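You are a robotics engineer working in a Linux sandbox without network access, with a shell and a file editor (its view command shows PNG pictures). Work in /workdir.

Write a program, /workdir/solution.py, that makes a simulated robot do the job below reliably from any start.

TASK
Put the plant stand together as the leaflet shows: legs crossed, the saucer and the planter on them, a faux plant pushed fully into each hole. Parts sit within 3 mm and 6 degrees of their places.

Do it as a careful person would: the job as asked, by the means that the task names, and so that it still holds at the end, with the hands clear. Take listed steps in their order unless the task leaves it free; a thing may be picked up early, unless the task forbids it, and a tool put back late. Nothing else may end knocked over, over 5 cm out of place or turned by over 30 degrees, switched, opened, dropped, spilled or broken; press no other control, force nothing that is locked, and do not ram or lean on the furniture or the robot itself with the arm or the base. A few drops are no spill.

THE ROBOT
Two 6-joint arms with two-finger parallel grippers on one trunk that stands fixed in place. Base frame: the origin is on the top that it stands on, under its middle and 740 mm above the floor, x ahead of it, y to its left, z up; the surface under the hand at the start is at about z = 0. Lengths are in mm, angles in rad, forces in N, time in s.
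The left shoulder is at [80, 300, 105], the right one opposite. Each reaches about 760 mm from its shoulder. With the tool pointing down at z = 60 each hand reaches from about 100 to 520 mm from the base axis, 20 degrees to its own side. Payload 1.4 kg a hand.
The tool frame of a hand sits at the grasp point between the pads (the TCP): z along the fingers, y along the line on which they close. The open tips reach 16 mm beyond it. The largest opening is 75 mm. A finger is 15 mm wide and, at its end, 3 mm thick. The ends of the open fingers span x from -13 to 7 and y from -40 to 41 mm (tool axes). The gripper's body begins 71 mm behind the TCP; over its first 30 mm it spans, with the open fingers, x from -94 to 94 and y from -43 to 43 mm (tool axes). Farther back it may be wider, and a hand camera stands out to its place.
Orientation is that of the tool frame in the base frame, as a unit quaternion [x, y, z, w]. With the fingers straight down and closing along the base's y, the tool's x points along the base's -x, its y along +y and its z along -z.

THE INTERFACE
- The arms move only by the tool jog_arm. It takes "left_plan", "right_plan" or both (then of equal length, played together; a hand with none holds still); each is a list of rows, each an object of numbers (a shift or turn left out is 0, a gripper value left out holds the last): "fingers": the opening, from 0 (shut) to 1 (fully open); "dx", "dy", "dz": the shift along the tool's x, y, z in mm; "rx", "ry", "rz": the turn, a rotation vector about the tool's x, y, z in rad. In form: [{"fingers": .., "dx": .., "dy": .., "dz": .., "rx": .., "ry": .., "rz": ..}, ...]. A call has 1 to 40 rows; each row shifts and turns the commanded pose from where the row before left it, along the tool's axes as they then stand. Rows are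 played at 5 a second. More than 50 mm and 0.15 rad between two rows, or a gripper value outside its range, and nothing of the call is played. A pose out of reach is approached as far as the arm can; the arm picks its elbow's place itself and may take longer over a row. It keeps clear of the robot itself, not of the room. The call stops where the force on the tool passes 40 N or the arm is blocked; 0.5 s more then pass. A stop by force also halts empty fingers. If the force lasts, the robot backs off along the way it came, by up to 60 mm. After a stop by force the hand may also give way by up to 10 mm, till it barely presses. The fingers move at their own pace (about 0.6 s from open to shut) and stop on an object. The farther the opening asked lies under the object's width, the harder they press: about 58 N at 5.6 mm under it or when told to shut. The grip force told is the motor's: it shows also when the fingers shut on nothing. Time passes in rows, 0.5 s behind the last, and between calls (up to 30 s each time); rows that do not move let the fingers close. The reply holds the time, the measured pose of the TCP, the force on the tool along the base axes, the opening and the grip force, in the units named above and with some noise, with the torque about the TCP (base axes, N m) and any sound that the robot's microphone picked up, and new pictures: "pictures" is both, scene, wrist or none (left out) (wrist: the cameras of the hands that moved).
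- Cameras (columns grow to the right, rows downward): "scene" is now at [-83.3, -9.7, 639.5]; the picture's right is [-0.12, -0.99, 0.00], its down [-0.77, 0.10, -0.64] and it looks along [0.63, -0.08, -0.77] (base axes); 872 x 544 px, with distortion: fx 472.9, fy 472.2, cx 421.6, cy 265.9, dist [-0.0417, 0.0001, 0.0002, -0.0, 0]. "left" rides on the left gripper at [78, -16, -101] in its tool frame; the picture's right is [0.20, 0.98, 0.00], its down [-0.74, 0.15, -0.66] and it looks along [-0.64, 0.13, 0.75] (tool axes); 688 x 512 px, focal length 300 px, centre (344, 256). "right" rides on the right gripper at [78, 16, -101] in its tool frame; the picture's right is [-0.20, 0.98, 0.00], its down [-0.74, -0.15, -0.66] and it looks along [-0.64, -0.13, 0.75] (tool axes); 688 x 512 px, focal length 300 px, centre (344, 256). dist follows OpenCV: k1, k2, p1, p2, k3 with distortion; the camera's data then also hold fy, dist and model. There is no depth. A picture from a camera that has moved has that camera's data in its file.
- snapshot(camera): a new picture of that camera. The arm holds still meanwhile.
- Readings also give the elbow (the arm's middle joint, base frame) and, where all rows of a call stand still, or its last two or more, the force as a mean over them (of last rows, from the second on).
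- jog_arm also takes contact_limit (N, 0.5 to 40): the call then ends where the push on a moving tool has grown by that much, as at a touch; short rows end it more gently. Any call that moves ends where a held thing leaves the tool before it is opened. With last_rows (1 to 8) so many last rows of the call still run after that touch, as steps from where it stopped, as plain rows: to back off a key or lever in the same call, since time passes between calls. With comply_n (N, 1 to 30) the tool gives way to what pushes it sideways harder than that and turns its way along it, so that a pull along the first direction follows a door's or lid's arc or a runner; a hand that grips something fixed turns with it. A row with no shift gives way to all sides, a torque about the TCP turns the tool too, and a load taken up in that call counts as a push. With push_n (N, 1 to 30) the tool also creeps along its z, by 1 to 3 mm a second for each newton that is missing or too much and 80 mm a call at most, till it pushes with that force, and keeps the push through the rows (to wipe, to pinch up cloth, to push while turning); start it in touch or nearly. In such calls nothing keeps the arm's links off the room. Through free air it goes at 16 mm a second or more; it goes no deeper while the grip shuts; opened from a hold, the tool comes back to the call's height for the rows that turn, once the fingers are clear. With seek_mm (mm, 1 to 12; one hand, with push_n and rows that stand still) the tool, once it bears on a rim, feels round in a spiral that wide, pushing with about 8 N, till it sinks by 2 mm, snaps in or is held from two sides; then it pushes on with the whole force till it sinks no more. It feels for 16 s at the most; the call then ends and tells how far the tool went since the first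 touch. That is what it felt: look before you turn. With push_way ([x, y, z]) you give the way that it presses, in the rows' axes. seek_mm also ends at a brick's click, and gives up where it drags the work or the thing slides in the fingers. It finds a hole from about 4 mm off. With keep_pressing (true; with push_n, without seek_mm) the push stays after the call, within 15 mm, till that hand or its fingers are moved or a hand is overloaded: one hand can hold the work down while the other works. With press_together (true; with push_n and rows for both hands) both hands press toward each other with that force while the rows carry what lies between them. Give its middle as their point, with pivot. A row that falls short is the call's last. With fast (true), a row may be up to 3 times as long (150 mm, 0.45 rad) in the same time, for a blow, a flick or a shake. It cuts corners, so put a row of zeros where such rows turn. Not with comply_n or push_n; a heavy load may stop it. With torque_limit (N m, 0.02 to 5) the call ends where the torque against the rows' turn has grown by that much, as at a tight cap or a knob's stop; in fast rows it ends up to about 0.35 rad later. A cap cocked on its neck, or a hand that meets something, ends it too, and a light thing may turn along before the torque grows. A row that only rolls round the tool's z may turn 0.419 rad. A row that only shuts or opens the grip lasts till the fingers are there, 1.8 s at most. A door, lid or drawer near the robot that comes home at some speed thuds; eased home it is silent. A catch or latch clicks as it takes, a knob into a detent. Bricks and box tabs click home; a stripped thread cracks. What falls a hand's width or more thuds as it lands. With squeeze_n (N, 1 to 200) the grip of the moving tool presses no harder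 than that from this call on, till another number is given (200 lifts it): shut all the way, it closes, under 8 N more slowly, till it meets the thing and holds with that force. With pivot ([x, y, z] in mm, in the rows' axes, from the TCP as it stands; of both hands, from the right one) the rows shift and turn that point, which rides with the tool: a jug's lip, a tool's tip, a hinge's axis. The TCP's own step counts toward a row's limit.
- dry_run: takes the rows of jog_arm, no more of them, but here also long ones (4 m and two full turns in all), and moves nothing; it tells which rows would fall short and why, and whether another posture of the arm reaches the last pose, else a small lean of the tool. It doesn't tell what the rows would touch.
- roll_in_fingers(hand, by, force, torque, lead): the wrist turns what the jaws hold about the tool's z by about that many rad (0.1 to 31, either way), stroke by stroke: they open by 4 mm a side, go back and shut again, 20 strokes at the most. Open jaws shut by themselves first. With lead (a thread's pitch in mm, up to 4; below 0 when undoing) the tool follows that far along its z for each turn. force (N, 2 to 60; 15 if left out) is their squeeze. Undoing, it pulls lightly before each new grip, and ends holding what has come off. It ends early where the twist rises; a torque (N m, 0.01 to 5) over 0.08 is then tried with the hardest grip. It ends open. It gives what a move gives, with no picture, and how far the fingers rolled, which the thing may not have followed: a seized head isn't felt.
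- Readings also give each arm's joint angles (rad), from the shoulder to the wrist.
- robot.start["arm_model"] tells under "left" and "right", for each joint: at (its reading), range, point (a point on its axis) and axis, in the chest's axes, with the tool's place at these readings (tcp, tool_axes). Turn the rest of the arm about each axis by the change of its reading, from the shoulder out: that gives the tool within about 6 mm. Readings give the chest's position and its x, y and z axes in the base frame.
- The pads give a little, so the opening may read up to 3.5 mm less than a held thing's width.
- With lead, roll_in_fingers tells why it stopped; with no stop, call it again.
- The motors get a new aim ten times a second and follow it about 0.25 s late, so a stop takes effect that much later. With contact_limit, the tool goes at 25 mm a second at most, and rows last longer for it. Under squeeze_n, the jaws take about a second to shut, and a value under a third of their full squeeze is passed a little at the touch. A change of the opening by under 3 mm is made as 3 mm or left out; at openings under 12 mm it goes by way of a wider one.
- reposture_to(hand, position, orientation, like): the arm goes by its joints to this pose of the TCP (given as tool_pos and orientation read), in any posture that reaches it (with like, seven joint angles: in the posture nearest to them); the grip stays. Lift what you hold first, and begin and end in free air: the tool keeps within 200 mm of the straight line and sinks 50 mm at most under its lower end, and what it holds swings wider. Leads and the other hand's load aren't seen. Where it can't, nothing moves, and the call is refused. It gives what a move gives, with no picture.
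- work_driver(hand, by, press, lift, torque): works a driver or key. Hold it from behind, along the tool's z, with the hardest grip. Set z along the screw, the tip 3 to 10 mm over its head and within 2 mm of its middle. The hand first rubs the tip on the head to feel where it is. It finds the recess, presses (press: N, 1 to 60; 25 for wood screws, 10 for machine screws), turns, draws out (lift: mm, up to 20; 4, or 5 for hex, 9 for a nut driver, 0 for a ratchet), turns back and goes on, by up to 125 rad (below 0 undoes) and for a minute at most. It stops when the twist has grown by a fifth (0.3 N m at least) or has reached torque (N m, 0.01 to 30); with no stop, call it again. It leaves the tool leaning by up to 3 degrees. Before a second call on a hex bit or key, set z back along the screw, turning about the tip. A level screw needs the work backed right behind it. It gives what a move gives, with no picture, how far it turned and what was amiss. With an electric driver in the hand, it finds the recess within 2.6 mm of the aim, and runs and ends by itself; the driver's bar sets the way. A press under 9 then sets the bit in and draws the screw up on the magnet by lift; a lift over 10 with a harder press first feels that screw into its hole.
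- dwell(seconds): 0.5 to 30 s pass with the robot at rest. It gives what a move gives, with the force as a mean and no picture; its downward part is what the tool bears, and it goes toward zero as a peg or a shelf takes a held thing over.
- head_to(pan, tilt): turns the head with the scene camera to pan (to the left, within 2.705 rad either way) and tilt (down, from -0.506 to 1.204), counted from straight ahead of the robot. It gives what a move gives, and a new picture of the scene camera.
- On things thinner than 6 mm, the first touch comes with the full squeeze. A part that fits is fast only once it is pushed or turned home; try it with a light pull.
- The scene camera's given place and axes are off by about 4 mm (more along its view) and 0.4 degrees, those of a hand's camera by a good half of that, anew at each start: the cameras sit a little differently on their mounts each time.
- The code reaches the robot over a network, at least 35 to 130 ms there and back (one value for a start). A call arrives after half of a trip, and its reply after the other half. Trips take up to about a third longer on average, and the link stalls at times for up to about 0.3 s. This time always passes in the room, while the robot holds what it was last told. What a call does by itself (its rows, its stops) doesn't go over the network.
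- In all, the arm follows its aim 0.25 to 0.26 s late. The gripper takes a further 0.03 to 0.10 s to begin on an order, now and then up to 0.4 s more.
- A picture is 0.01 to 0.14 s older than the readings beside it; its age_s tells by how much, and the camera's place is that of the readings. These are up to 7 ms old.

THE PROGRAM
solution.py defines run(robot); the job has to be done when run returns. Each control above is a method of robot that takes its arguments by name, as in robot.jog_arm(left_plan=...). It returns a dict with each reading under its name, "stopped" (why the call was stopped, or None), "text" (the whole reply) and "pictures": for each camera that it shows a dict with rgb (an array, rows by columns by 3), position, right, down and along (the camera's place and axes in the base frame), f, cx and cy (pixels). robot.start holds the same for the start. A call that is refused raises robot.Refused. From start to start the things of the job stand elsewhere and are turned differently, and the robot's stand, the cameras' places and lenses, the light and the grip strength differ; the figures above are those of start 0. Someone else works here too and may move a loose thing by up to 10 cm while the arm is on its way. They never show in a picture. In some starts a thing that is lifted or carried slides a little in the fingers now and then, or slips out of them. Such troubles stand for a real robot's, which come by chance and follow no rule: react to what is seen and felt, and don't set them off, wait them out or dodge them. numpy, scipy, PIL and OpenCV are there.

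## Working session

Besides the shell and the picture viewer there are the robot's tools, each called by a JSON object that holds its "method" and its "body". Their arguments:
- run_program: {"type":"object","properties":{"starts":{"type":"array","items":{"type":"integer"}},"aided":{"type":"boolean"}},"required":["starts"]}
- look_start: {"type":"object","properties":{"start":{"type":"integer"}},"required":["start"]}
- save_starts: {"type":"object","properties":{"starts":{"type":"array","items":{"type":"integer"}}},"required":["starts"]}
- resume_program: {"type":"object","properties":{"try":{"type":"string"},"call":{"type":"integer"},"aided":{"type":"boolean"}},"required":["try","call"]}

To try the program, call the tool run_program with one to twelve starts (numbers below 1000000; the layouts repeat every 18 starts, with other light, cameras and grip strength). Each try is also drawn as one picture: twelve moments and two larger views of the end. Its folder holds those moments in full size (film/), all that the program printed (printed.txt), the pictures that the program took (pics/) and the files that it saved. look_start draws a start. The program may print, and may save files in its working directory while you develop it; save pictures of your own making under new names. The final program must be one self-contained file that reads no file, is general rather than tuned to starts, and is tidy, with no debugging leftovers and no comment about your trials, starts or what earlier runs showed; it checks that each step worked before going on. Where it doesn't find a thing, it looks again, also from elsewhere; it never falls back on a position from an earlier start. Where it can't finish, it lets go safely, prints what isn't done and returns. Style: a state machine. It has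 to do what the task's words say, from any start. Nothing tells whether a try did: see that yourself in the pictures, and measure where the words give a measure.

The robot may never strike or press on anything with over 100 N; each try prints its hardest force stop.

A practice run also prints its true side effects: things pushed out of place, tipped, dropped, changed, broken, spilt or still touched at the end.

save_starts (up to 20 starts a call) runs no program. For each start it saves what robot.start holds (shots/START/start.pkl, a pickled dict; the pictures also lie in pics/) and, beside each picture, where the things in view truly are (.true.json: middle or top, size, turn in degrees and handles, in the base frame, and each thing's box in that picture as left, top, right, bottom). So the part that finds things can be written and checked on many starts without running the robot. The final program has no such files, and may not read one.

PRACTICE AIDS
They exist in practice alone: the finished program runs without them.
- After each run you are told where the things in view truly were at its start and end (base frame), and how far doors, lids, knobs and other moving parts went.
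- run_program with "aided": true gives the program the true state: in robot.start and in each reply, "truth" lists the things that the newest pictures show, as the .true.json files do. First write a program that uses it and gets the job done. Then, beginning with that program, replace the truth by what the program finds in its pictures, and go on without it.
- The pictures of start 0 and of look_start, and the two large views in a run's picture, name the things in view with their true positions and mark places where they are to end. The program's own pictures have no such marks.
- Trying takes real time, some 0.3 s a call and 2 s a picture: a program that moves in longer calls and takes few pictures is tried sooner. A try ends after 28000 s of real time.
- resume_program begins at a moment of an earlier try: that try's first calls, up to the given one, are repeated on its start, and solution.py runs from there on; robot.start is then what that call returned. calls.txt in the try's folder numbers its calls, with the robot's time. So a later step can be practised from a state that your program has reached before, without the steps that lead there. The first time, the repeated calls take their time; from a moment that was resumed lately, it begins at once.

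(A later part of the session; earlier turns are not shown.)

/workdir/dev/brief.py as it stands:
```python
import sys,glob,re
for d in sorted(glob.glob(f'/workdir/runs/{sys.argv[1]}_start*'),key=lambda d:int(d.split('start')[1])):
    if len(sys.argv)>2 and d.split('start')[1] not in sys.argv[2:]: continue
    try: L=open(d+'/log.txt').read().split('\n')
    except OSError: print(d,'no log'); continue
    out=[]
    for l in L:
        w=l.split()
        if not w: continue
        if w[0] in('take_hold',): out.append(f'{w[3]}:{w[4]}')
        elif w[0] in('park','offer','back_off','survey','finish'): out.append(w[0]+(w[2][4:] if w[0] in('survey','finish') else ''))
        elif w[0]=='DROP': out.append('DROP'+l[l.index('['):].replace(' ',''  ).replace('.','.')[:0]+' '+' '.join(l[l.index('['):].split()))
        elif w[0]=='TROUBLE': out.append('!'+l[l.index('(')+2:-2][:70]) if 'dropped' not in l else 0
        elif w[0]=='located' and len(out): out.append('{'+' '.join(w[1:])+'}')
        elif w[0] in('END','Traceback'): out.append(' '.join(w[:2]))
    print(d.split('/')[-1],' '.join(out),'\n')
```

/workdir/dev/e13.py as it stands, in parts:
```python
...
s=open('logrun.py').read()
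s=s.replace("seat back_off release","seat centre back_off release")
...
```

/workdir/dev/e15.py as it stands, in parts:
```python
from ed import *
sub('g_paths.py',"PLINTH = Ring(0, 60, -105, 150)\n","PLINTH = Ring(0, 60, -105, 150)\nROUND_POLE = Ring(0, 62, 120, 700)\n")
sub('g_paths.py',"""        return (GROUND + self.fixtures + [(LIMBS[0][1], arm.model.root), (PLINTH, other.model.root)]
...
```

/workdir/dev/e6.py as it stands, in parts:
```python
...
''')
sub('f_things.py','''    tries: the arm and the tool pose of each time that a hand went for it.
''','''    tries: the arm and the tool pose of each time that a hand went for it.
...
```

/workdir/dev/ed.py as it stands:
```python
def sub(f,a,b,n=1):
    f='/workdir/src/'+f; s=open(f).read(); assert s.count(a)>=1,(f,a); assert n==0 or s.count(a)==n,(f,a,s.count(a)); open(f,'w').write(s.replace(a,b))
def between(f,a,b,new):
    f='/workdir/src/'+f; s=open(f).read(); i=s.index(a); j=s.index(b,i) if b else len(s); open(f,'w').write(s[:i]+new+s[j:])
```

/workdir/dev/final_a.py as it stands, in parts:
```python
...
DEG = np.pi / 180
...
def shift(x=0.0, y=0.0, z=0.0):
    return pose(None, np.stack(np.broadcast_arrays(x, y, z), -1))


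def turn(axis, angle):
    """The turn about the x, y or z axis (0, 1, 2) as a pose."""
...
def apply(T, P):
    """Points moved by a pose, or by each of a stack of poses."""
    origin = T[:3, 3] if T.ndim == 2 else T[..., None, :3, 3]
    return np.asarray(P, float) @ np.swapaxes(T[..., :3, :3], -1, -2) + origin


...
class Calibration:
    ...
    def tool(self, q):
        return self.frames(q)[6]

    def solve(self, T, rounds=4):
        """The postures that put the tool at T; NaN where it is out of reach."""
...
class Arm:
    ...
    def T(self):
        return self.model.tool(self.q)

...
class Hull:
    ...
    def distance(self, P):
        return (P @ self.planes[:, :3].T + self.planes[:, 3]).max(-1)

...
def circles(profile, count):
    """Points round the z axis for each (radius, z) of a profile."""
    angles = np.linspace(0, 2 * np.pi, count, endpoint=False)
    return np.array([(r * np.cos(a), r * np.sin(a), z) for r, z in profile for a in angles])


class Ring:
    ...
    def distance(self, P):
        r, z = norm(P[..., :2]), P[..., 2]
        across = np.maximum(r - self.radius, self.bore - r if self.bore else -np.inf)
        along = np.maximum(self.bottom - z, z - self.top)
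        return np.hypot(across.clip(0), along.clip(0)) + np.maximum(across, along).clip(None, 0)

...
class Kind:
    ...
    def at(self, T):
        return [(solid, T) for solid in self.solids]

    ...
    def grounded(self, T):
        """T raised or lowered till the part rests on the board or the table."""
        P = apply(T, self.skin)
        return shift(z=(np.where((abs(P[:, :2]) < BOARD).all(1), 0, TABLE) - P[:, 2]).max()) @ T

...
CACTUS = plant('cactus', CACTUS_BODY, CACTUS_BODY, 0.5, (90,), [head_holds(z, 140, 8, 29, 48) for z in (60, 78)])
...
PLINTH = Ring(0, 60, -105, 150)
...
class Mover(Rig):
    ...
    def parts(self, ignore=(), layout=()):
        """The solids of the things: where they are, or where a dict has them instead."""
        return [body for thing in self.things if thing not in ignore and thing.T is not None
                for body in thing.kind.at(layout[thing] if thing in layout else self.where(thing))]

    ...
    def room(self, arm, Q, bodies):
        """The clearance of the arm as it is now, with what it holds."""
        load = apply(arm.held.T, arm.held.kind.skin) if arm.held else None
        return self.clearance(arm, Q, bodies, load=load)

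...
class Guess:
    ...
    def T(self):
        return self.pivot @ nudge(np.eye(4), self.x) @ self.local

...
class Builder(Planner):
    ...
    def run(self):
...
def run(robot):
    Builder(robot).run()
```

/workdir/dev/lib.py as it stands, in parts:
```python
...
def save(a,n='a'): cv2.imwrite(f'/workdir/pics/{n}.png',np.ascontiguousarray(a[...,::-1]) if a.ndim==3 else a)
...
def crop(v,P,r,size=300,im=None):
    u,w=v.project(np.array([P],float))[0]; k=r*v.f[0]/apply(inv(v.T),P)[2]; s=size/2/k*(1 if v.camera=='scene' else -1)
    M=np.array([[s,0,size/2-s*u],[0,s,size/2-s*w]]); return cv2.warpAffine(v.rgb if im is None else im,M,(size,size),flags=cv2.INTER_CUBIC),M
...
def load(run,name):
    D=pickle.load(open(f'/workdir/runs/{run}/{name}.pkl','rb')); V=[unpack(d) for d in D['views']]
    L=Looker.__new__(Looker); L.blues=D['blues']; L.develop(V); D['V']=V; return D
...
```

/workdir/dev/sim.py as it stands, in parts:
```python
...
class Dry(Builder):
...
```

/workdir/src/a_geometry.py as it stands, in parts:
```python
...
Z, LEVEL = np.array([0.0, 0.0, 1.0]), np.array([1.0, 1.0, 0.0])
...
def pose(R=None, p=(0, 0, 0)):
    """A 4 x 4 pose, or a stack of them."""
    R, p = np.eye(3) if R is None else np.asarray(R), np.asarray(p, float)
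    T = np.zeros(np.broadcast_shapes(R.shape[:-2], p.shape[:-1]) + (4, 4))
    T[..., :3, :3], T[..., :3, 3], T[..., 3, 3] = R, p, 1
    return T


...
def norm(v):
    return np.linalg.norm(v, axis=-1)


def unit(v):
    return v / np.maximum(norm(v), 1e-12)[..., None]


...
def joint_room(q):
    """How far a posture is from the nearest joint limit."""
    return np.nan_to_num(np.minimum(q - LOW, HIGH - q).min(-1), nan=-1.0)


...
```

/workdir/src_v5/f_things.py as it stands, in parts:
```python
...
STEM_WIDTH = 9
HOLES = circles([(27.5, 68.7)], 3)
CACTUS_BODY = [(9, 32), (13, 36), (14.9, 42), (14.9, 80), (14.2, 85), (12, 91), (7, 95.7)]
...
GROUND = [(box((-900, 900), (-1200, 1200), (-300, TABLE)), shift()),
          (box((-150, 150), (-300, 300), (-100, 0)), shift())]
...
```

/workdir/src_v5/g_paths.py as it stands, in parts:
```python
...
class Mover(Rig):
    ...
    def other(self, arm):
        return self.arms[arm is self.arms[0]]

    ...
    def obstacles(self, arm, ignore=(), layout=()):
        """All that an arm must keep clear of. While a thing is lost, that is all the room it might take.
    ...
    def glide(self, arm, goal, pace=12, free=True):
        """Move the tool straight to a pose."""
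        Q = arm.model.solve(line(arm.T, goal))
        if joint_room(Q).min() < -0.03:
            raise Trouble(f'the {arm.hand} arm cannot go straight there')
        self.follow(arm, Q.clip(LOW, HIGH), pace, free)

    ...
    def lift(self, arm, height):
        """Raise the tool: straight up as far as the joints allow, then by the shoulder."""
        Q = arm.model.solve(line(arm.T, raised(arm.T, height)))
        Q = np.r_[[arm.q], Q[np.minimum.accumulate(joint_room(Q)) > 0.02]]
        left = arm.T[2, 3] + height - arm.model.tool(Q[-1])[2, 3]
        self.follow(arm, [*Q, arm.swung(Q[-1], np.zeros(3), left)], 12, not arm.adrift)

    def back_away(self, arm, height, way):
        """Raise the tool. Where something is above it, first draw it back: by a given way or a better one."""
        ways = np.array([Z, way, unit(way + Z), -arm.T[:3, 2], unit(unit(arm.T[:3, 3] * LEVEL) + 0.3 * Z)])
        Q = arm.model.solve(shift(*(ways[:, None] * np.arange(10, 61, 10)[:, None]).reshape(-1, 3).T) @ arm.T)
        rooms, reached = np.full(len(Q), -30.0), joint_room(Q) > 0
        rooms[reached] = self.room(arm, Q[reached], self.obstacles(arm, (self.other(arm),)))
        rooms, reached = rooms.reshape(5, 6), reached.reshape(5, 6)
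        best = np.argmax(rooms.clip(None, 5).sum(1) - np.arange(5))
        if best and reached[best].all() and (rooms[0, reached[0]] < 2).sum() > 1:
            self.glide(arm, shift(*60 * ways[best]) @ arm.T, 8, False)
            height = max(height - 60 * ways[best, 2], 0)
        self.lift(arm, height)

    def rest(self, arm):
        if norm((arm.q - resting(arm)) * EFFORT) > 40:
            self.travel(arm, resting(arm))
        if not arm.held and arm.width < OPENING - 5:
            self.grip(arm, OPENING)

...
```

```bash
cd /workdir/runs; grep -n -B10 -A16 "TROUBLE" 034_start106/log.txt | cut -c1-240; python ../dev/brief.py 034; cat ../dev/lib.py | head -40
```

```text
148-centre 596s call302 succ r w41.8 
149-release 596s call302 succ r w41.8 [0.3 0.4 1.1]
150-  look49 call307 rls 68 87 67 72 85 76 81 succ [-12.8 -25.6 143.9] t0.2 | plan [  0.9  -1.5 110.1] t0.5
151-  offset [-0.4  0.6]
152-choose 605s call307 succ r w53.9 [0.7 0.4 0.6]
153-approach 605s call307 cact l w74.8 
154-  look50 call313 ls 0 0 0 0 0 0 70 cact [  24.  -278.4   13.2] t89.6
155-  look51 call316 ls 0 0 0 0 0 0 64 cact [  23.8 -278.3   13.2] t89.8
156-  settle [ 0.1 -0.   0.3 -1.6 -0.  -4.8] 4 [ 0.7 -0.7  0.3 -1.1  2.   1.2]
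157-  settle [-0.6 -0.7  0.1  1.3 -3.2  2.2] 5 [ 0.9 -0.2  0.1 -2.   3.1 -5.9]
158:  TROUBLE Trouble('the hand does not get to the cactus')
159-recover 643s call326 cact l w47.6 
160-choose 648s call328 cact l w47.6 [276.8 150.7  89.4]
161-approach 648s call328 cact r w74.8 
162-  look52 call334 rs 76 61 40 64 74 0 81 cact [  23.4 -278.7   13.3] t89.4
163-  look53 call337 rs 76 61 42 60 70 0 81 cact [  23.1 -278.6   13.3] t89.7
164-  settle [ 0.1 -0.1 -0.2 -1.1  0.4 -0.8] 1 [-0.  -0.3 -0.1 -0.3 -0.1 -0.9]
165-  settle [-0.1  0.2 -0.   0.7  0.6 -0.1] 0 [-0.1  0.2 -0.   0.7  0.6 -0.1]
166-take_hold 670s call339 cact r w47.8 
167-decide 676s call341 cact r w28.1 
168-  look54 call343 rs 76 61 42 58 70 0 60 cact [  20.2 -279.7   36.8] t88.6
169-carry 677s call343 cact r w28.1 
170-  look55 call348 rls 79 80 64 80 84 73 81 cact [ 27.8  -2.7 216.2] t1.9 | plan [  1.4  -0.9 110.2] t0.8
171-  offset [-0.6  0.4]
172-align 697s call349 cact r w28.1 [ 2.3 30.7  1.3]
173-  look56 call351 rls 78 79 63 83 83 74 79 cact [ 27.5  -2.5 195.3] t1.4 | plan [  1.3  -0.9 110.3] t0.8
174-  offset [-0.4  0.3]
034_start106 cact:r park cros:l back_off sauc:l plan:l succ:l succ:r !the hand does not get to the cactus cact:r finish398 END 769.2 

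import glob,pickle,sys,time,json,os
for f in sorted(glob.glob('/workdir/src/[a-x]_*.py')): exec(compile(open(f).read(),f,'exec'))
np.set_printoptions(precision=2,suppress=True,linewidth=170)
def save(a,n='a'): cv2.imwrite(f'/workdir/pics/{n}.png',np.ascontiguousarray(a[...,::-1]) if a.ndim==3 else a)
def truth(n):
    D={}
    for f in sorted(glob.glob(f'/workdir/shots/{n}/pics/*.true.json')):
        for t in json.load(open(f))['things']: D[(t['name'],tuple(t['centre']))]=t
    return list(D.values())
SOLIDS=[s for _,s in LIMBS]+[s for s,_ in hand_bodies('left',10)]
def unpack(d):
    v=View.__new__(View); v.__dict__.update(d); v.size=np.array(v.rgb.shape[1::-1]); v.robot=[(SOLIDS[i],T) for i,T in d['robot']]; return v
def crop(v,P,r,size=300,im=None):
    u,w=v.project(np.array([P],float))[0]; k=r*v.f[0]/apply(inv(v.T),P)[2]; s=size/2/k*(1 if v.camera=='scene' else -1)
    M=np.array([[s,0,size/2-s*u],[0,s,size/2-s*w]]); return cv2.warpAffine(v.rgb if im is None else im,M,(size,size),flags=cv2.INTER_CUBIC),M
def grid(ims,cols):
    ims=list(ims)+[0*ims[0]]*(-len(ims)%cols); return np.vstack([np.hstack(ims[i:i+cols]) for i in range(0,len(ims),cols)])
KINDS={'notched leg frame':(NOTCHED,62.5),'crossing leg frame':(CROSSING,62.5),'gilt saucer':(SAUCER,8),'white planter':(PLANTER,41),'faux cactus':(CACTUS,49),'faux succulent':(SUCCULENT,28.5)}
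def from_truth(t,mat):
    kind,h=KINDS[t['name']]; c=np.array(t['centre'])-[mat[0],mat[1],6]
    T=shift(*c)@turn(2,(t['yaw']+(90 if kind is PLANTER else 0))*DEG)@turn(0,t['tilt']*DEG)@shift(z=-h)
    if not t['tilt'] and T[2,3]<3: T[2,3]=0 if T[2,3]>-3 else -6
    t=Thing(kind); t.T=T; return t
def survey(n,run='020'):
    D=pickle.load(open(f'/workdir/runs/{run}_start{n}/survey.pkl','rb')); T=D['truth']; T=T['things'] if isinstance(T,dict) else T
    mat=[t for t in T if 'board' in t['name']][0]['centre']
    return [unpack(d) for d in D['views']],[from_truth(t,mat) for t in T if t['name'] in KINDS],D['base']
STARTS=[0,2,3,4,5,6,7,8,9,10,12,13]
def prepare(V):
    ref={}
    for v in V:
        C=v.colours(0.8); m=board_pixels(v,5); v.tints=C; v.smooth=cv2.GaussianBlur(v.rgb.astype(np.float32),(0,0),.6)
        v.doubt=spread(.05,.3)
        if m.sum()>1000: ref.setdefault(v.camera,[]).append(np.median(C[m],0))
    for v in V: v.tints=(v.tints-np.r_[np.median(ref[v.camera],0)[:2],np.percentile(v.tints[::4,::4,2],75)]).astype(np.float32)
def show(v,guesses,P,r,size=300,others=()):
    im,M=crop(v,P,r,size); f=lambda p:tuple(int(round(x*16)) for x in M@[*p,1])
    for g in guesses:
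        rest=[b for o in guesses if o is not g for b in o.kind.at(o.T)]
        Q,uv,n,sh=outline(g.kind,g.T,v,[*v.robot,*rest,*others])
```

```bash
cd /workdir/runs/033_start106/pics; python - <<'E'
import json,numpy as np
np.set_printoptions(precision=1,suppress=True)
for n in '089_left 092_left 103_left 112_left'.split():
    d=json.load(open(n+'.json')); print(n,{k:(np.round(v,2).tolist() if isinstance(v,list) else v) for k,v in d.items() if k in('position','along','right','down')})
from PIL import Image
W=Image.new('RGB',(688*2,512+544))
W.paste(Image.open('092_left.png'),(0,0)); W.paste(Image.open('103_left.png'),(688,0))
W.paste(Image.open('085_scene.png').crop((300,100,520,270)).resize((688,532),Image.LANCZOS),(0,512)); W.paste(Image.open('104_scene.png').crop((300,100,520,270)).resize((688,532),Image.LANCZOS),(688,512))
W.save('/workdir/dev/m106.png')
E
```

```text
089_left {'position': [219.0, 173.2, 127.8], 'right': [0.38, 0.91, 0.17], 'down': [0.19, -0.26, 0.95], 'along': [0.9, -0.33, -0.27]}
092_left {'position': [219.6, 172.6, 101.5], 'right': [0.39, 0.91, 0.17], 'down': [0.2, -0.26, 0.94], 'along': [0.9, -0.33, -0.28]}
103_left {'position': [172.7, 213.1, 99.8], 'right': [0.39, 0.9, 0.18], 'down': [0.21, -0.28, 0.94], 'along': [0.9, -0.33, -0.29]}
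112_left {'position': [357.4, 362.6, 133.2], 'right': [0.75, 0.66, 0.08], 'down': [0.15, -0.29, 0.95], 'along': [0.65, -0.69, -0.31]}
```

View /workdir/dev/m106.png

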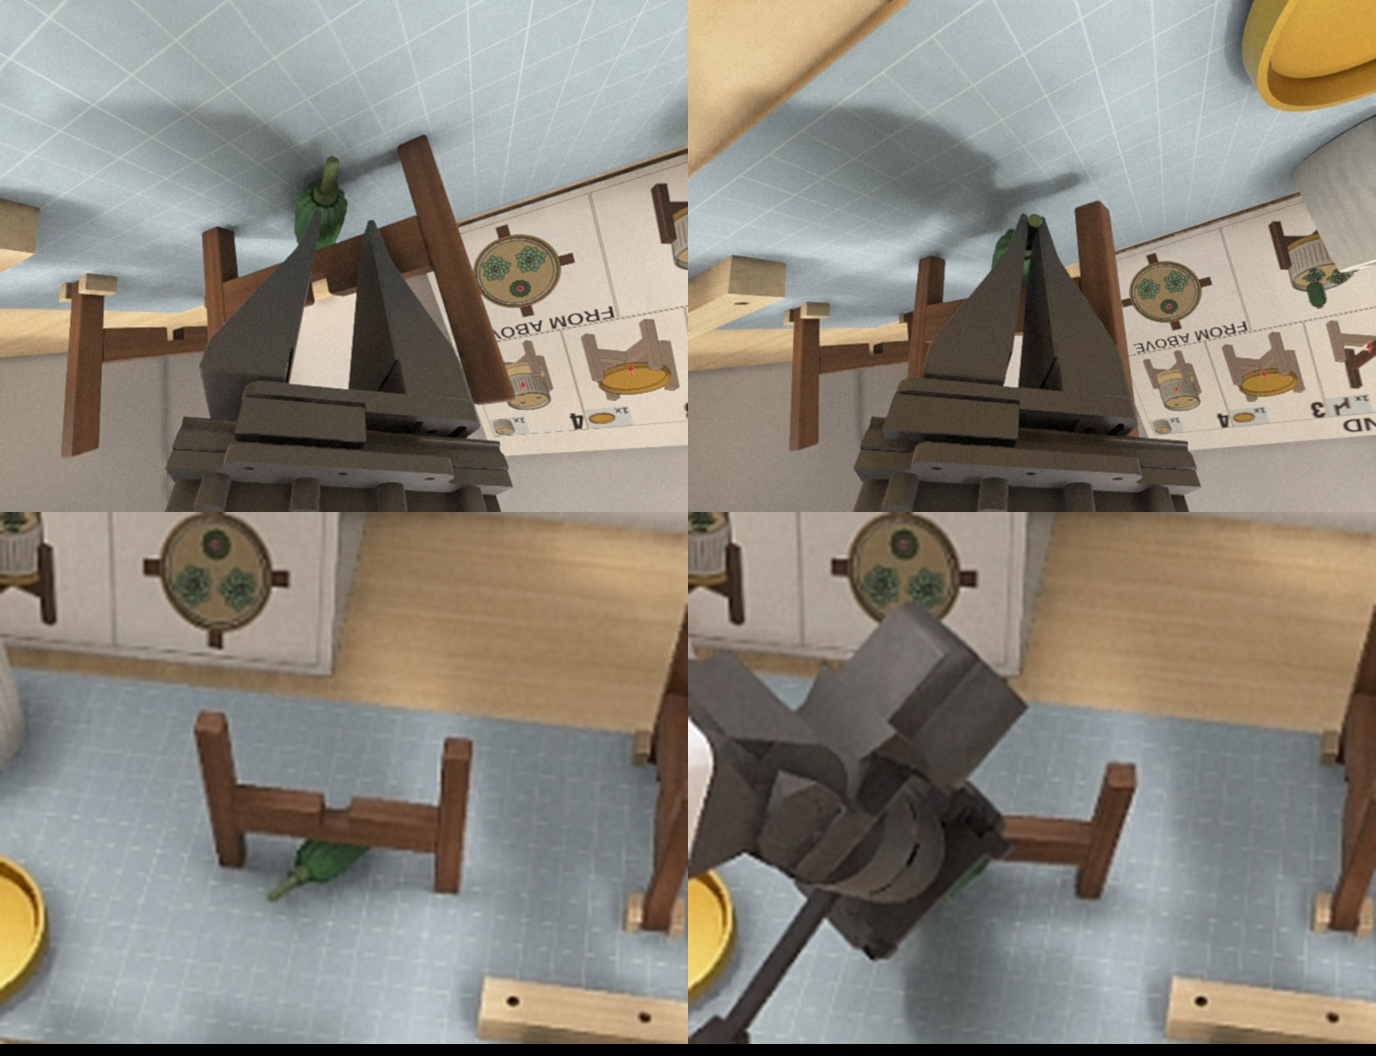

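```bash
cd /workdir/dev; export OMP_NUM_THREADS=1 OPENBLAS_NUM_THREADS=1; cp -r ../src ../src_v6; cp final_a.py ../solution.py
cat > u1.py <<'E'
"""Offline: cactus under the notched frame's bar; clearance to the frame along the way out."""
from sim import *
class Under(Dry):
    def follow(s,arm,path,pace,free=True):
        if arm.held is s.things[6] and not s.parked:
            Q=np.concatenate([np.linspace(a,b,6) for a,b in zip([arm.q,*path],path)])
            s.gaps.append((s.room(arm,Q,s.things[0].kind.at(s.things[0].T)).min().round(1),(arm.model.tool(Q[-1])-arm.T)[:3,3].round().tolist()))
        super().follow(arm,path,pace,free)
    def park(s):
        r=super().park(); s.parked=True; return None
rng=np.random.default_rng(1)
for k in range(int(sys.argv[1])):
    n=[16,0,3,7][k%4]; d=Under(n); d.gaps=[]; d.parked=False; c=d.things[6]
    while True:
        xy,yaw=(rng.uniform(-45,45,2),rng.uniform(-180,180)) if k else ((1,7),40)
        c.T=CACTUS.grounded(shift(*xy)@turn(2,yaw*DEG)@turn(0,np.pi/2)@shift(z=-48))
        if distance(d.parts([c]),apply(c.T,CACTUS.skin)).min()>2: break
    import io,contextlib
    with contextlib.redirect_stdout(io.StringIO()) as f: d.run()
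    print(n,np.round(xy),round(yaw),d.log[:2],[(float(g),m) for g,m in d.gaps[:4]],f.getvalue().split('\n')[:-2][:2],flush=True)
E
ls ../shots | tr '\n' ' '; time python u1.py 14
```

```text
0 1 10 11 12 13 14 15 16 17 18 19 2 22 23 26 28 3 36 4 40 5 6 7 8 9 16 [1 7] 40 ['cact:L 105/42 c15.8 p1.80', 'PARK[116.  86.]'] [(-2.7, [-39.0, 42.0, 17.0]), (-4.0, [0.0, -0.0, 8.0]), (-4.0, [184.0, 22.0, 33.0]), (25.0, [-0.0, -0.0, -45.0])] []
0 [ 40. -17.] -28 ['cact:L 120/30 c11.0 p0.82', 'PARK[-117.   78.]'] [(2.6, [0.0, -0.0, 25.0]), (2.6, [-129.0, 150.0, 30.0]), (25.0, [-0.0, 0.0, -45.0]), (25.0, [-2.0, 3.0, -12.0])] []
3 [29. -8.] 18 ['cact:R 60/31 c11.3 p0.63', 'PARK[  84. -310.]'] [(3.9, [0.0, 0.0, 25.0]), (3.9, [36.0, -352.0, 24.0]), (25.0, [-0.0, -0.0, -45.0]), (25.0, [-3.0, 1.0, -12.0])] []
7 [-43.  23.] 14 ['cact:R 80/14 c10.2 p1.54', 'PARK[-221.   56.]'] [(5.3, [0.0, 0.0, 25.0]), (11.9, [-153.0, -5.0, 24.0]), (25.0, [-0.0, -0.0, -45.0]), (25.0, [-2.0, -4.0, -12.0])] []
16 [-15.  26.] -71 ['cact:L 70/20 c10.0 p1.79', 'PARK[-44. 141.]'] [(3.9, [-55.0, 18.0, 17.0]), (15.6, [-0.0, 0.0, 8.0]), (15.6, [-10.0, 64.0, 30.0]), (25.0, [-0.0, 0.0, -45.0])] []
0 [-27. -21.] 90 ['cact:L 105/18 c13.7 p1.30', 'PARK[-93. 102.]'] [(1.8, [-46.0, -37.0, 12.0]), (17.0, [0.0, -0.0, 13.0]), (17.0, [26.0, 164.0, 30.0]), (25.0, [-0.0, 0.0, -45.0])] []
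3 [-20.  -1.] 173 ['cact:R 105/33 c14.1 p1.20', 'PARK[-188.   18.]'] [(4.2, [-31.0, -12.0, 50.0]), (23.7, [0.0, 0.0, -0.0]), (23.7, [-136.0, 69.0, 0.0]), (25.0, [0.0, -0.0, -45.0])] []
7 [42. 20.] 15 ['cact:R 70/20 c10.1 p1.16', 'PARK[  75. -195.]'] [(9.2, [0.0, 0.0, 25.0]), (9.2, [-6.0, -259.0, 30.0]), (25.0, [-0.0, -0.0, -45.0]), (25.0, [-2.0, 1.0, -12.0])] []
16 [-20. -31.] 169 ['cact:R 105/25 c13.1 p1.18', 'PARK[-238. -174.]'] [(5.7, [-24.0, -52.0, 17.0]), (15.3, [0.0, 0.0, 8.0]), (15.1, [-182.0, -40.0, 25.0]), (25.0, [-0.0, -0.0, -45.0])] []
0 [25. 10.] 150 ['cact:L 60/30 c10.5 p0.89', 'PARK[-119.   75.]'] [(4.1, [31.0, 12.0, 50.0]), (21.3, [0.0, -0.0, -0.0]), (16.3, [-155.0, 97.0, 5.0]), (25.0, [-0.0, 0.0, -45.0])] []
3 [-41.   3.] -15 ['cact:L 90/10 c10.0 p1.50', 'PARK[-44. 139.]'] [(12.2, [0.0, -0.0, 25.0]), (17.4, [-46.0, 115.0, 30.0]), (25.0, [-0.0, 0.0, -45.0]), (25.0, [-3.0, 2.0, -12.0])] []
7 [-39.  13.] 127 ['cact:L 110/20 c10.1 p0.36', 'PARK[-105.  100.]'] [(1.9, [-32.0, 10.0, 50.0]), (21.1, [0.0, -0.0, -0.0]), (20.0, [13.0, 89.0, 5.0]), (25.0, [-0.0, 0.0, -45.0])] []
16 [  8. -22.] 122 ['cact:L 70/22 c10.6 p0.93', 'PARK[132.  -5.]'] [(7.0, [57.0, -5.0, 17.0]), (15.5, [1.0, -0.0, 8.0]), (16.6, [16.0, 79.0, 30.0]), (25.0, [-0.0, 0.0, -45.0])] []
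0 [1. 1.] 91 ['cact:L 100/10 c9.5 p0.65', 'PARK[-118.   76.]'] [(5.1, [57.0, 3.0, 17.0]), (2.2, [0.0, -0.0, 8.0]), (2.2, [-171.0, 140.0, 30.0]), (25.0, [-0.0, 0.0, -45.0])] []
real	1m17.281s
user	1m14.547s
sys	0m1.323s
```

```bash
cd /workdir/dev; export OMP_NUM_THREADS=1 OPENBLAS_NUM_THREADS=1; python - <<'E'
from ed import *
between('g_paths.py','    def back_away(','    def rest(','''    def back_away(self, arm, height, way):
        """Raise the tool. As long as something is above it, first draw it back: by a given way or a better one."""
        bodies, lengths = self.obstacles(arm, (self.other(arm),))[len(GROUND):], np.arange(10, 61, 10)[:, None]
        for _ in range(3):
            outward = unit(arm.T[:3, 3] * LEVEL)
            ways = unit(np.array([Z, way, way + Z, outward + 0.3 * Z, outward + 0.03 * Z, -arm.T[:3, 2]]))
            Q = arm.model.solve(pose(None, (ways[:, None] * lengths).reshape(-1, 3)) @ arm.T)
            rooms, reached = np.full(len(Q), -30.0), joint_room(Q) > 0
            rooms[reached] = self.room(arm, Q[reached], bodies)
            rooms, reached = rooms.reshape(len(ways), -1), reached.reshape(len(ways), -1)
            best = np.argmax(rooms.clip(None, 8).sum(1) - np.arange(len(ways)) - 100 * (ways[:, 2] < 0))
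            if not best or not reached[best].all() or (rooms[0, reached[0]] < 3).sum() < 2:
                break
            self.glide(arm, pose(None, lengths[-1] * ways[best]) @ arm.T, 8, False)
            height = max(height - 60 * ways[best, 2], 0)
        self.lift(arm, height)

''')
sub('g_paths.py','self.glide(arm, pose(None, lengths[-1] * ways[best]) @ arm.T, 8, False)','self.glide(arm, shift(*60 * ways[best]) @ arm.T, 8, False)')
sub('f_things.py','circles([(27.5, 68.7)], 3)','circles([(28, 68.7)], 3)')
E
time python u1.py 24
```

```text
16 [1 7] 40 ['cact:L 105/42 c15.8 p1.80', 'PARK[116.  86.]'] [(6.6, [-41.0, 44.0, 2.0]), (6.2, [-39.0, -12.0, 44.0]), (25.0, [0.0, -0.0, -0.0]), (17.1, [224.0, 32.0, 11.0])] []
0 [ 40. -17.] -28 ['cact:L 120/30 c11.0 p0.82', 'PARK[-117.   78.]'] [(5.3, [31.0, -13.0, 50.0]), (25.0, [0.0, -0.0, -0.0]), (25.0, [-160.0, 162.0, 5.0]), (25.0, [-0.0, 0.0, -45.0])] []
3 [29. -8.] 18 ['cact:R 60/31 c11.3 p0.63', 'PARK[  84. -310.]'] [(3.9, [0.0, 0.0, 25.0]), (3.9, [36.0, -352.0, 24.0]), (25.0, [-0.0, -0.0, -45.0]), (25.0, [-3.0, 1.0, -12.0])] []
7 [-43.  23.] 14 ['cact:R 80/14 c10.2 p1.54', 'PARK[-221.   56.]'] [(5.3, [0.0, 0.0, 25.0]), (11.9, [-153.0, -5.0, 24.0]), (25.0, [-0.0, -0.0, -45.0]), (25.0, [-2.0, -4.0, -12.0])] []
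16 [-15.  26.] -71 ['cact:L 70/20 c10.0 p1.79', 'PARK[-44. 141.]'] [(3.9, [-55.0, 18.0, 17.0]), (15.6, [-0.0, 0.0, 8.0]), (15.6, [-10.0, 64.0, 30.0]), (25.0, [-0.0, 0.0, -45.0])] []
0 [-27. -21.] 90 ['cact:L 105/18 c13.7 p1.30', 'PARK[-93. 102.]'] [(8.1, [-57.0, -17.0, 2.0]), (25.0, [0.0, -0.0, 23.0]), (18.2, [37.0, 145.0, 30.0]), (25.0, [-0.0, 0.0, -45.0])] []
3 [-20.  -1.] 173 ['cact:R 105/33 c14.1 p1.20', 'PARK[-238. -174.]'] [(8.6, [-35.0, -45.0, 17.0]), (25.0, [0.0, 0.0, 8.0]), (25.0, [-172.0, -76.0, 26.0]), (25.0, [-0.0, -0.0, -45.0])] []
7 [42. 20.] 15 ['cact:R 70/20 c10.1 p1.16', 'PARK[  75. -195.]'] [(9.2, [0.0, 0.0, 25.0]), (9.2, [-6.0, -259.0, 30.0]), (25.0, [-0.0, -0.0, -45.0]), (25.0, [-2.0, 1.0, -12.0])] []
16 [-20. -31.] 169 ['cact:R 105/25 c13.1 p1.18', 'PARK[-238. -174.]'] [(5.7, [-24.0, -52.0, 17.0]), (15.3, [0.0, 0.0, 8.0]), (15.1, [-182.0, -40.0, 25.0]), (25.0, [-0.0, -0.0, -45.0])] []
0 [25. 10.] 150 ['cact:L 60/30 c10.5 p0.89', 'PARK[-119.   75.]'] [(10.8, [42.0, 40.0, 17.0]), (25.0, [-0.0, 0.0, 8.0]), (23.7, [-166.0, 70.0, 30.0]), (25.0, [-0.0, 0.0, -45.0])] []
3 [-41.   3.] -15 ['cact:L 90/10 c10.0 p1.50', 'PARK[-44. 139.]'] [(12.2, [0.0, -0.0, 25.0]), (17.4, [-46.0, 115.0, 30.0]), (25.0, [-0.0, 0.0, -45.0]), (25.0, [-3.0, 2.0, -12.0])] []
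7 [-39.  13.] 127 ['cact:L 110/20 c10.1 p0.36', 'PARK[-105.  100.]'] [(8.5, [-50.0, 29.0, 17.0]), (25.0, [0.0, 0.0, 8.0]), (16.1, [32.0, 71.0, 30.0]), (25.0, [-0.0, 0.0, -45.0])] []
16 [  8. -22.] 122 ['cact:L 70/22 c10.6 p0.93', 'PARK[132.  -5.]'] [(7.0, [57.0, -5.0, 17.0]), (15.5, [1.0, -0.0, 8.0]), (16.6, [16.0, 79.0, 30.0]), (25.0, [-0.0, 0.0, -45.0])] []
0 [1. 1.] 91 ['cact:L 100/10 c9.5 p0.65', 'PARK[-118.   76.]'] [(7.4, [60.0, 3.0, 2.0]), (4.7, [0.0, -0.0, 23.0]), (4.7, [-174.0, 140.0, 30.0]), (25.0, [-0.0, 0.0, -45.0])] []
3 [-32.  29.] 66 ['cact:L 105/18 c12.6 p1.64', 'PARK[ 39. 148.]'] [(8.2, [-51.0, 32.0, 2.0]), (25.0, [-0.0, 0.0, 23.0]), (21.3, [166.0, 66.0, 30.0]), (20.1, [-0.0, 0.0, -45.0])] []
7 [ 26. -28.] 109 ['cact:R 90/0 c9.3 p0.82', 'PARK[  56. -162.]'] [(-0.9, [48.0, -31.0, 17.0]), (2.1, [0.0, 0.0, 8.0]), (9.9, [19.0, -69.0, 30.0]), (25.0, [-0.0, -0.0, -45.0])] []
16 [-28. -38.] 128 ['cros:L 50/50 c0.1 p0.75 e1.58', 'sauc:L 10/10 c1.1 p1.80 e0.99'] [(4.5, [-38.0, -43.0, 17.0]), (15.9, [-23.0, -31.0, 46.0]), (25.0, [-0.0, -0.0, -0.0]), (25.0, [22.0, 6.0, 35.0])] []
0 [33. 34.] -10 ['cact:L 120/31 c13.6 p0.85', 'PARK[ 39. 149.]'] [(4.0, [0.0, -0.0, 25.0]), (4.0, [5.0, 68.0, 30.0]), (23.5, [-0.0, 0.0, -45.0]), (23.4, [-2.0, 1.0, -12.0])] []
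3 [20. 30.] -79 ['cros:L 50/50 c0.1 p0.75 e1.58', 'sauc:L 10/10 c1.1 p1.83 e0.99'] [] []
7 [-26.  13.] 110 ['cact:R 120/36 c15.2 p1.68', 'PARK[133.  -6.]'] [(6.2, [-53.0, 26.0, 12.0]), (23.5, [0.0, 0.0, 13.0]), (23.5, [249.0, -27.0, 30.0]), (25.0, [-0.0, -0.0, -45.0])] []
16 [ 42. -31.] -6 ['cact:L 120/31 c13.3 p0.93', 'PARK[ 39. 148.]'] [(12.0, [0.0, -0.0, 25.0]), (12.0, [-2.0, 133.0, 30.0]), (23.5, [-0.0, 0.0, -45.0]), (23.5, [-2.0, 0.0, -12.0])] []
0 [36. -7.] 32 ['cact:R 80/10 c9.8 p0.70', 'PARK[ -9. 128.]'] [(11.0, [48.0, -31.0, 17.0]), (25.0, [0.0, 0.0, 8.0]), (15.1, [-187.0, 210.0, 30.0]), (13.1, [-0.0, -0.0, -45.0])] []
3 [-43.  16.] 151 ['cact:L 110/20 c10.3 p1.41', 'PARK[-45. 137.]'] [(4.2, [0.0, -0.0, 25.0]), (4.2, [-52.0, 85.0, 30.0]), (18.3, [-0.0, 0.0, -45.0]), (18.3, [-4.0, 1.0, -12.0])] []
7 [-23.  24.] -104 ['cact:R 80/10 c9.8 p1.56', 'PARK[-241.   -3.]'] [(8.7, [-49.0, 29.0, 17.0]), (17.0, [0.0, 0.0, 8.0]), (17.0, [-83.0, -1.0, 24.0]), (25.0, [-0.0, -0.0, -45.0])] []
real	2m27.334s
user	2m23.281s
sys	0m2.163s
```

```bash
cd /workdir/dev; cat mc.py; echo ----; cat droprun.py; echo ----; cat dropper.py | head -40
```

```text
from sim import *
import io,contextlib
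CACHE={}
def trial(seed,which):
    r=np.random.default_rng(seed); n=int(r.choice([0,5,7,8,13,16])); d=Dry(n)
    k={'frame':1,'notched':0,'saucer':2,'planter':3,'succ':5,'cactus':6}[which]
    import copy
    if (n,k) not in CACHE:
        ch=d.choose
        def upto():
            d.judge(); return None if sum(t.done for t in d.things)>=k else ch()
        d.choose=upto
        with contextlib.redirect_stdout(io.StringIO()): d.run()
        del d.choose; CACHE[n,k]=[(t.T,t.done,t.hole) for t in d.things]; d=Dry(n)
    for t,c in zip(d.things,CACHE[n,k]): t.T,t.done,t.hole=c
    t=[t for t in d.things if not t.done][0] if k else d.things[0]; kind=t.kind; others=d.fixtures+d.parts([t])+[(PLINTH,a.model.root) for a in d.arms]
    while True:
        R=kind.lies[r.integers(len(kind.lies))]; near=r.random()<.6
        xy=r.normal(0,90,2) if near else r.uniform([-260,-380],[200,380])
        T=kind.grounded(shift(*xy)@turn(2,r.uniform(0,7))@R@shift(*-kind.middle))
        if distance(others,apply(T,kind.skin)).min()>1 and distance(kind.at(T),np.concatenate([apply(u.T,u.kind.skin) for u in d.things if u is not t])).min()>1: break
    t.T=T; choose=d.choose; tag=f'{which} s{seed} L{n} {apply(T,kind.middle).round()} t{tilt(T)/DEG:.0f} y{np.arctan2(T[1,2],T[0,2])/DEG:.0f}'
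    def stop():
        d.judge()
        if t.done or len(d.log)>14: return None
        return choose()
    d.choose=stop; out=io.StringIO(); t0=time.time()
    with contextlib.redirect_stdout(out): d.run()
    tr=[l for l in out.getvalue().split('\n')[:-2]]
    return t.done,f"{tag} {' | '.join(d.log)[:150]} {tr[:2]} {time.time()-t0:.0f}s",len(d.log),tr
if __name__=='__main__':
  for which in sys.argv[1].split(','):
    res=[]
    for s in eval(sys.argv[2]):
        ok,line,n,tr=trial(s,which); res.append([ok])
        if not ok or n>5 or tr or len(sys.argv)>3: print('ok  ' if ok else "FAIL",line,flush=True)
    print(which,sum(r[0] for r in res),'of',len(res),flush=True)
----
import pickle,time,traceback
np.set_printoptions(precision=1,suppress=True,linewidth=170)
SOLIDS=[s for _,s in LIMBS]+[s for s,_ in hand_bodies('left',10)]
def pack(v): return dict(camera=v.camera,rgb=v.rgb,T=v.T,f=v.f,c=v.c,k=v.k,doubt=v.doubt,robot=[(SOLIDS.index(s),T) for s,T in v.robot])
KINDS={'notched leg frame':(NOTCHED,62.5),'crossing leg frame':(CROSSING,62.5),'gilt saucer':(SAUCER,8),'white planter':(PLANTER,41),'faux cactus':(CACTUS,49),'faux succulent':(SUCCULENT,28.5)}
HALF={k:h for k,h in KINDS.values()}
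OUT=open('log.txt','w')
def say(*a): print(*a,file=OUT,flush=True)
class Spy:
    def __init__(s,r): s.r=r; s.start=r.start; s.Refused=r.Refused; s.truth={}; s.mat=None; s.clock=0; s.n=0
    def __getattr__(s,name):
        def call(**k):
            r=getattr(s.r,name)(**k); s.n+=1; s.clock=r.get('clock',s.clock)
            if r.get('stopped') or 'out of reach' in r['text'] or 'sound' in r['text'].lower() or 'heard' in r['text'].lower(): say('   REPLY',s.n,[l for l in r['text'].split('\n') if not l.startswith(('left_','right_','chest','head'))])
            T=r.get('truth')
            if T and r.get('pictures'):
                T=T['things'] if isinstance(T,dict) else T
                for t in T:
                    if 'board' in t['name']: s.mat=np.r_[t['centre'][:2],6]
                s.truth=(s.truth if name=='snapshot' and s.prev=='pic' else [])+[t for t in T if t['name'] in KINDS]
            s.prev='pic' if r.get('pictures') and name!='snapshot' else ''
            return r
        return call
class Logged(Builder):
    count=0
    def true(s,t):
        if s.robot.mat is None or t.T is None: return ''
        c=apply(s.where(t),[0,0,HALF[t.kind]]); c2=[u for u in s.robot.truth if KINDS[u['name']][0] is t.kind]
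        if not c2: return ''
        u=min(c2,key=lambda u:norm(u['centre']-s.robot.mat-c)); d=c-(u['centre']-s.robot.mat)
        return f" err{d} yaw{wrap(heading(s.where(t))-(u['yaw']+90*(t.kind is PLANTER))*DEG,2*np.pi/len(t.kind.turns))/DEG*(len(t.kind.turns)<4):.0f} t{u['tilt']}"
    def update(s,views,needed=()):
        rec=dict(views=[pack(v) for v in views],things=[(t.kind.name,None if t.T is None else s.where(t),t.done,s.holder(t) and s.holder(t).hand,t in needed) for t in s.things],tools=[a.T for a in s.arms],blues=s.blues,base=s.base,truth=s.robot.truth,mat=s.robot.mat)
        pickle.dump(rec,open(f'look{s.count:03d}.pkl','wb')); s.count+=1
        super().update(views,needed)
        say(f'  look{s.count-1} call{s.robot.n}',''.join(v.camera[0]+('' if v.doubt[3]<2 else '?') for v in views),' '.join('--' if t.T is None else f'{t.match*100:.0f}' for t in s.things),
            ' | '.join(f'{t.kind.name[:4]} {apply(s.where(t),[0,0,HALF[t.kind]])} t{tilt(s.where(t))/DEG:.1f}{s.true(t)}' for t in needed if t.T is not None))
    def locate(s,views):
        pickle.dump(dict(views=[pack(v) for v in views],blues=s.blues,base=s.base),open(f'search{s.count:03d}.pkl','wb'))
        lost=s.lost(); super().locate(views)
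        say('  located',' | '.join(f'{t.kind.name[:4]} '+('--' if t.T is None else f'{apply(t.T,[0,0,HALF[t.kind]])} t{tilt(t.T)/DEG:.0f}') for t in lost))
    def settle(s,arm,goal,point=np.zeros(3),allowed=spread(1,1),tries=8):
        n=s.robot.n; e0=gap(arm.T@shift(*point),goal@shift(*point))/spread(1,1); e=super().settle(arm,goal,point,allowed,tries)
        say('  settle',e0,s.robot.n-n,e/spread(1,1)); return e
    def press(s,arm,point,force):
        T=arm.T@shift(*point); super().press(arm,point,force); say('  press',force,gap(T,arm.T@shift(*point))/spread(1,1))
def traced(name):
    def state(s):
        t=s.thing
        say(f'{name} {s.robot.clock:.0f}s call{s.robot.n}',*((t.kind.name[:4],s.arm.hand[0],f'w{s.arm.width}',s.misfit(t) if t.T is not None and name in('lower','seat','back_off','release','choose','align') and not s.lost() else '') if t else ()))
        try: return getattr(Builder,name)(s)
        except Exception as e: say('  TROUBLE',repr(e)); raise
    state.__name__=name; return state
for name in 'start learn survey choose approach take_hold decide offer park carry align lower seat back_off release recover finish'.split(): setattr(Logged,name,traced(name))
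def run(robot):
    b=Logged(Spy(robot))
    try: b.run()
    except Exception: traceback.print_exc(); say(traceback.format_exc())
    say('END',b.robot.clock,[(t.kind.name[:4],b.misfit(t)) for t in b.things] if not b.lost() else '')
import os,re,zlib
class Dropper(Logged):
    plan={}; phase=None
    def skim(s,arm,goal):
        s.phase='low'; super().skim(arm,goal); s.phase='high'
    def watch(s): s.phase=None; super().watch()
    def follow(s,arm,path,pace,free=True):
        k=s.things.index(arm.held) if arm.held else None
        if s.phase and k in s.plan and (s.plan[k][0]==s.phase or s.phase=='high'):
            rows,_=arm.drag(path,pace); n=max(int(len(rows)*s.plan.pop(k)[1]),1); ph,s.phase=s.phase,None
            s.play(arm,rows[:n]); say('  DROP',arm.held.kind.name,ph,n,len(rows),s.where(arm.held)[:3,3])
            s.play(arm,rows[n:n+2],5,{'fingers':min(1,(arm.width+14)/75)}); s.lift(arm,20); s.grip(arm,0); arm.width=0; raise Trouble('dropped')
        super().follow(arm,path,pace,free)
def run(robot):
    m=re.search(r'start(\d+)',os.getcwd()); n=int(m.group(1)) if m else zlib.crc32(robot.start['pictures']['scene']['rgb'].tobytes()); r=np.random.default_rng(n)
    b=Dropper(Spy(robot)); ph=lambda:('high' if r.random()<.7 else 'low',r.uniform(.3,1))
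    b.plan={1+n%3:ph(),int(r.integers(4,7)):ph()}; say('PLAN',os.getcwd(),b.plan)
    try: b.run()
    except Exception: traceback.print_exc(); say(traceback.format_exc())
    say('END',b.robot.clock,[(t.kind.name[:4],b.misfit(t)) for t in b.things] if not b.lost() else '')
----
import os,re,zlib
class Dropper(Logged):
    plan={}; phase=None
    def skim(s,arm,goal):
        s.phase='low'; super().skim(arm,goal); s.phase='high'
    def watch(s): s.phase=None; super().watch()
    def follow(s,arm,path,pace,free=True):
        k=s.things.index(arm.held) if arm.held else None
        if s.phase and k in s.plan and (s.plan[k][0]==s.phase or s.phase=='high'):
            rows,_=arm.drag(path,pace); n=max(int(len(rows)*s.plan.pop(k)[1]),1); ph,s.phase=s.phase,None
            s.play(arm,rows[:n]); say('  DROP',arm.held.kind.name,ph,n,len(rows),s.where(arm.held)[:3,3])
            s.play(arm,rows[n:n+2],5,{'fingers':min(1,(arm.width+14)/75)}); s.lift(arm,20); s.grip(arm,0); arm.width=0; raise Trouble('dropped')
        super().follow(arm,path,pace,free)
def run(robot):
    m=re.search(r'start(\d+)',os.getcwd()); n=int(m.group(1)) if m else zlib.crc32(robot.start['pictures']['scene']['rgb'].tobytes()); r=np.random.default_rng(n)
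    b=Dropper(Spy(robot)); ph=lambda:('high' if r.random()<.7 else 'low',r.uniform(.3,1))
    b.plan={1+n%3:ph(),int(r.integers(4,7)):ph()}; say('PLAN',os.getcwd(),b.plan)
    try: b.run()
    except Exception: traceback.print_exc(); say(traceback.format_exc())
    say('END',b.robot.clock,[(t.kind.name[:4],b.misfit(t)) for t in b.things] if not b.lost() else '')
```

```bash
cd /workdir/dev; export OMP_NUM_THREADS=1 OPENBLAS_NUM_THREADS=1
cat > u2.py <<'E'
"""Offline: a thing is shifted by up to 100 mm when a hand first goes for it."""
from sim import *
import io,contextlib
K=int(sys.argv[3]) if len(sys.argv)>3 else 6
class Stop(Dry):
    def approach(s):
        if s.thing is s.things[K]: return None
        return super().approach()
bad=tot=0
for n in eval(sys.argv[1]):
    d=Stop(n)
    with contextlib.redirect_stdout(io.StringIO()): d.run()
    snap=[(t.T,t.done,t.hole) for t in d.things]; rng=np.random.default_rng(n); res=''
    for k in range(int(sys.argv[2])):
        d=Dry(n)
        for t,c in zip(d.things,snap): t.T,t.done,t.hole=c
        c=d.things[K]; T0=c.T; others=d.fixtures+d.parts([c])+[(PLINTH,a.model.root) for a in d.arms]
        while True:
            a,r=rng.uniform(0,7),rng.uniform(40,100); c.T=c.kind.grounded(shift(r*np.cos(a),r*np.sin(a))@T0)
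            if distance(others,apply(c.T,c.kind.skin)).min()>2: break
        p=apply(c.T,c.kind.middle); tot+=1
        if norm(p[:2])>135 and K==6 and len(sys.argv)<5: res+='_'; continue
        out=io.StringIO()
        with contextlib.redirect_stdout(out): d.run()
        ok=all(t.done for t in d.things); bad+=not ok; res+='.' if ok else 'X'
        if not ok or len(out.getvalue().split('\n'))>2: print('  ',ok,n,k,p.round(),' | '.join(l[:9] for l in d.log),out.getvalue().split('\n')[:2],flush=True)
    print(n,'done',sum(c[1] for c in snap),apply(T0,c.kind.middle).round(),res,flush=True)
print(bad,'of',tot)
E
(timeout 560 python u2.py "range(0,18,2)" 10 > u2a.txt 2>&1 &) ; timeout 560 python u2.py "range(1,18,2)" 10 > u2b.txt 2>&1; sleep 5; cat u2a.txt u2b.txt
```

```text
0 done 1 [68.  9. 15.] .._...._..
2 done 1 [87. 36. 15.] ........._
4 done 6 [-109.  127.   15.] ___.._____
6 done 6 [ -12. -119.   15.] ..__.__...
   True 8 8 [-50.  46.  15.] cros:L 60 | sauc:L 10 | plan:L 20 | succ1:R 1 | OFFER[-12 | succ1:L 2 | succ2:R 2 | cact:L 14 | OFFER[-15 | cact:R 40 ['offer: no free way for the left arm', 'offer: no free way for the left arm']
8 done 1 [-99.  42.  15.] __.__.._._
   False 10 8 [108. -13.  15.]  ['Not in place: cactus', '']
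   False 10 9 [ 77. -51.  15.]  ['Not in place: cactus', '']
10 done 6 [143. -47.  15.] .___..._XX
   False 12 0 [ 19. -43.  15.] cros:L 60 | sauc:L 10 | plan:L 20 | succ1:L 3 | succ2:R 4 ['Not in place: cactus', '']
   True 12 4 [  78. -101.   15.] cact:R 90 | PARK[-188 | cros:L 60 | sauc:L 10 | plan:L 20 | succ1:L 3 | succ2:R 4 | cact:L 50 | cact:L 70 ['approach: no free way for the left arm', 'The plant stand is put together.']
12 done 1 [  37. -139.   15.] X.__..__._
14 done 6 [ 48. -89.  15.] ____.._._.
1 done 6 [ 139. -134.   15.] _.__..____
3 done 6 [ 101. -160.   15.] _____._.__
5 done 1 [113.  33.  15.] ......_.._
   True 7 7 [19. 17. 15.] cact:R 60 | PARK[-283 | cros:R 40 | sauc:R 10 | plan:L 40 | succ1:R 1 | PARK[-24. | succ2:R 2 | succ1:L 4 | cact:R 70 ['park: no free way for the right arm', 'The plant stand is put together.']
7 done 1 [-50.  -0.  15.] ........_.
9 done 1 [118.  67.  15.] ..._._._..
   False 11 8 [ 22. -22.  15.]  ['Not in place: cactus', '']
11 done 6 [104. -16.  15.] .._.._..X_
```

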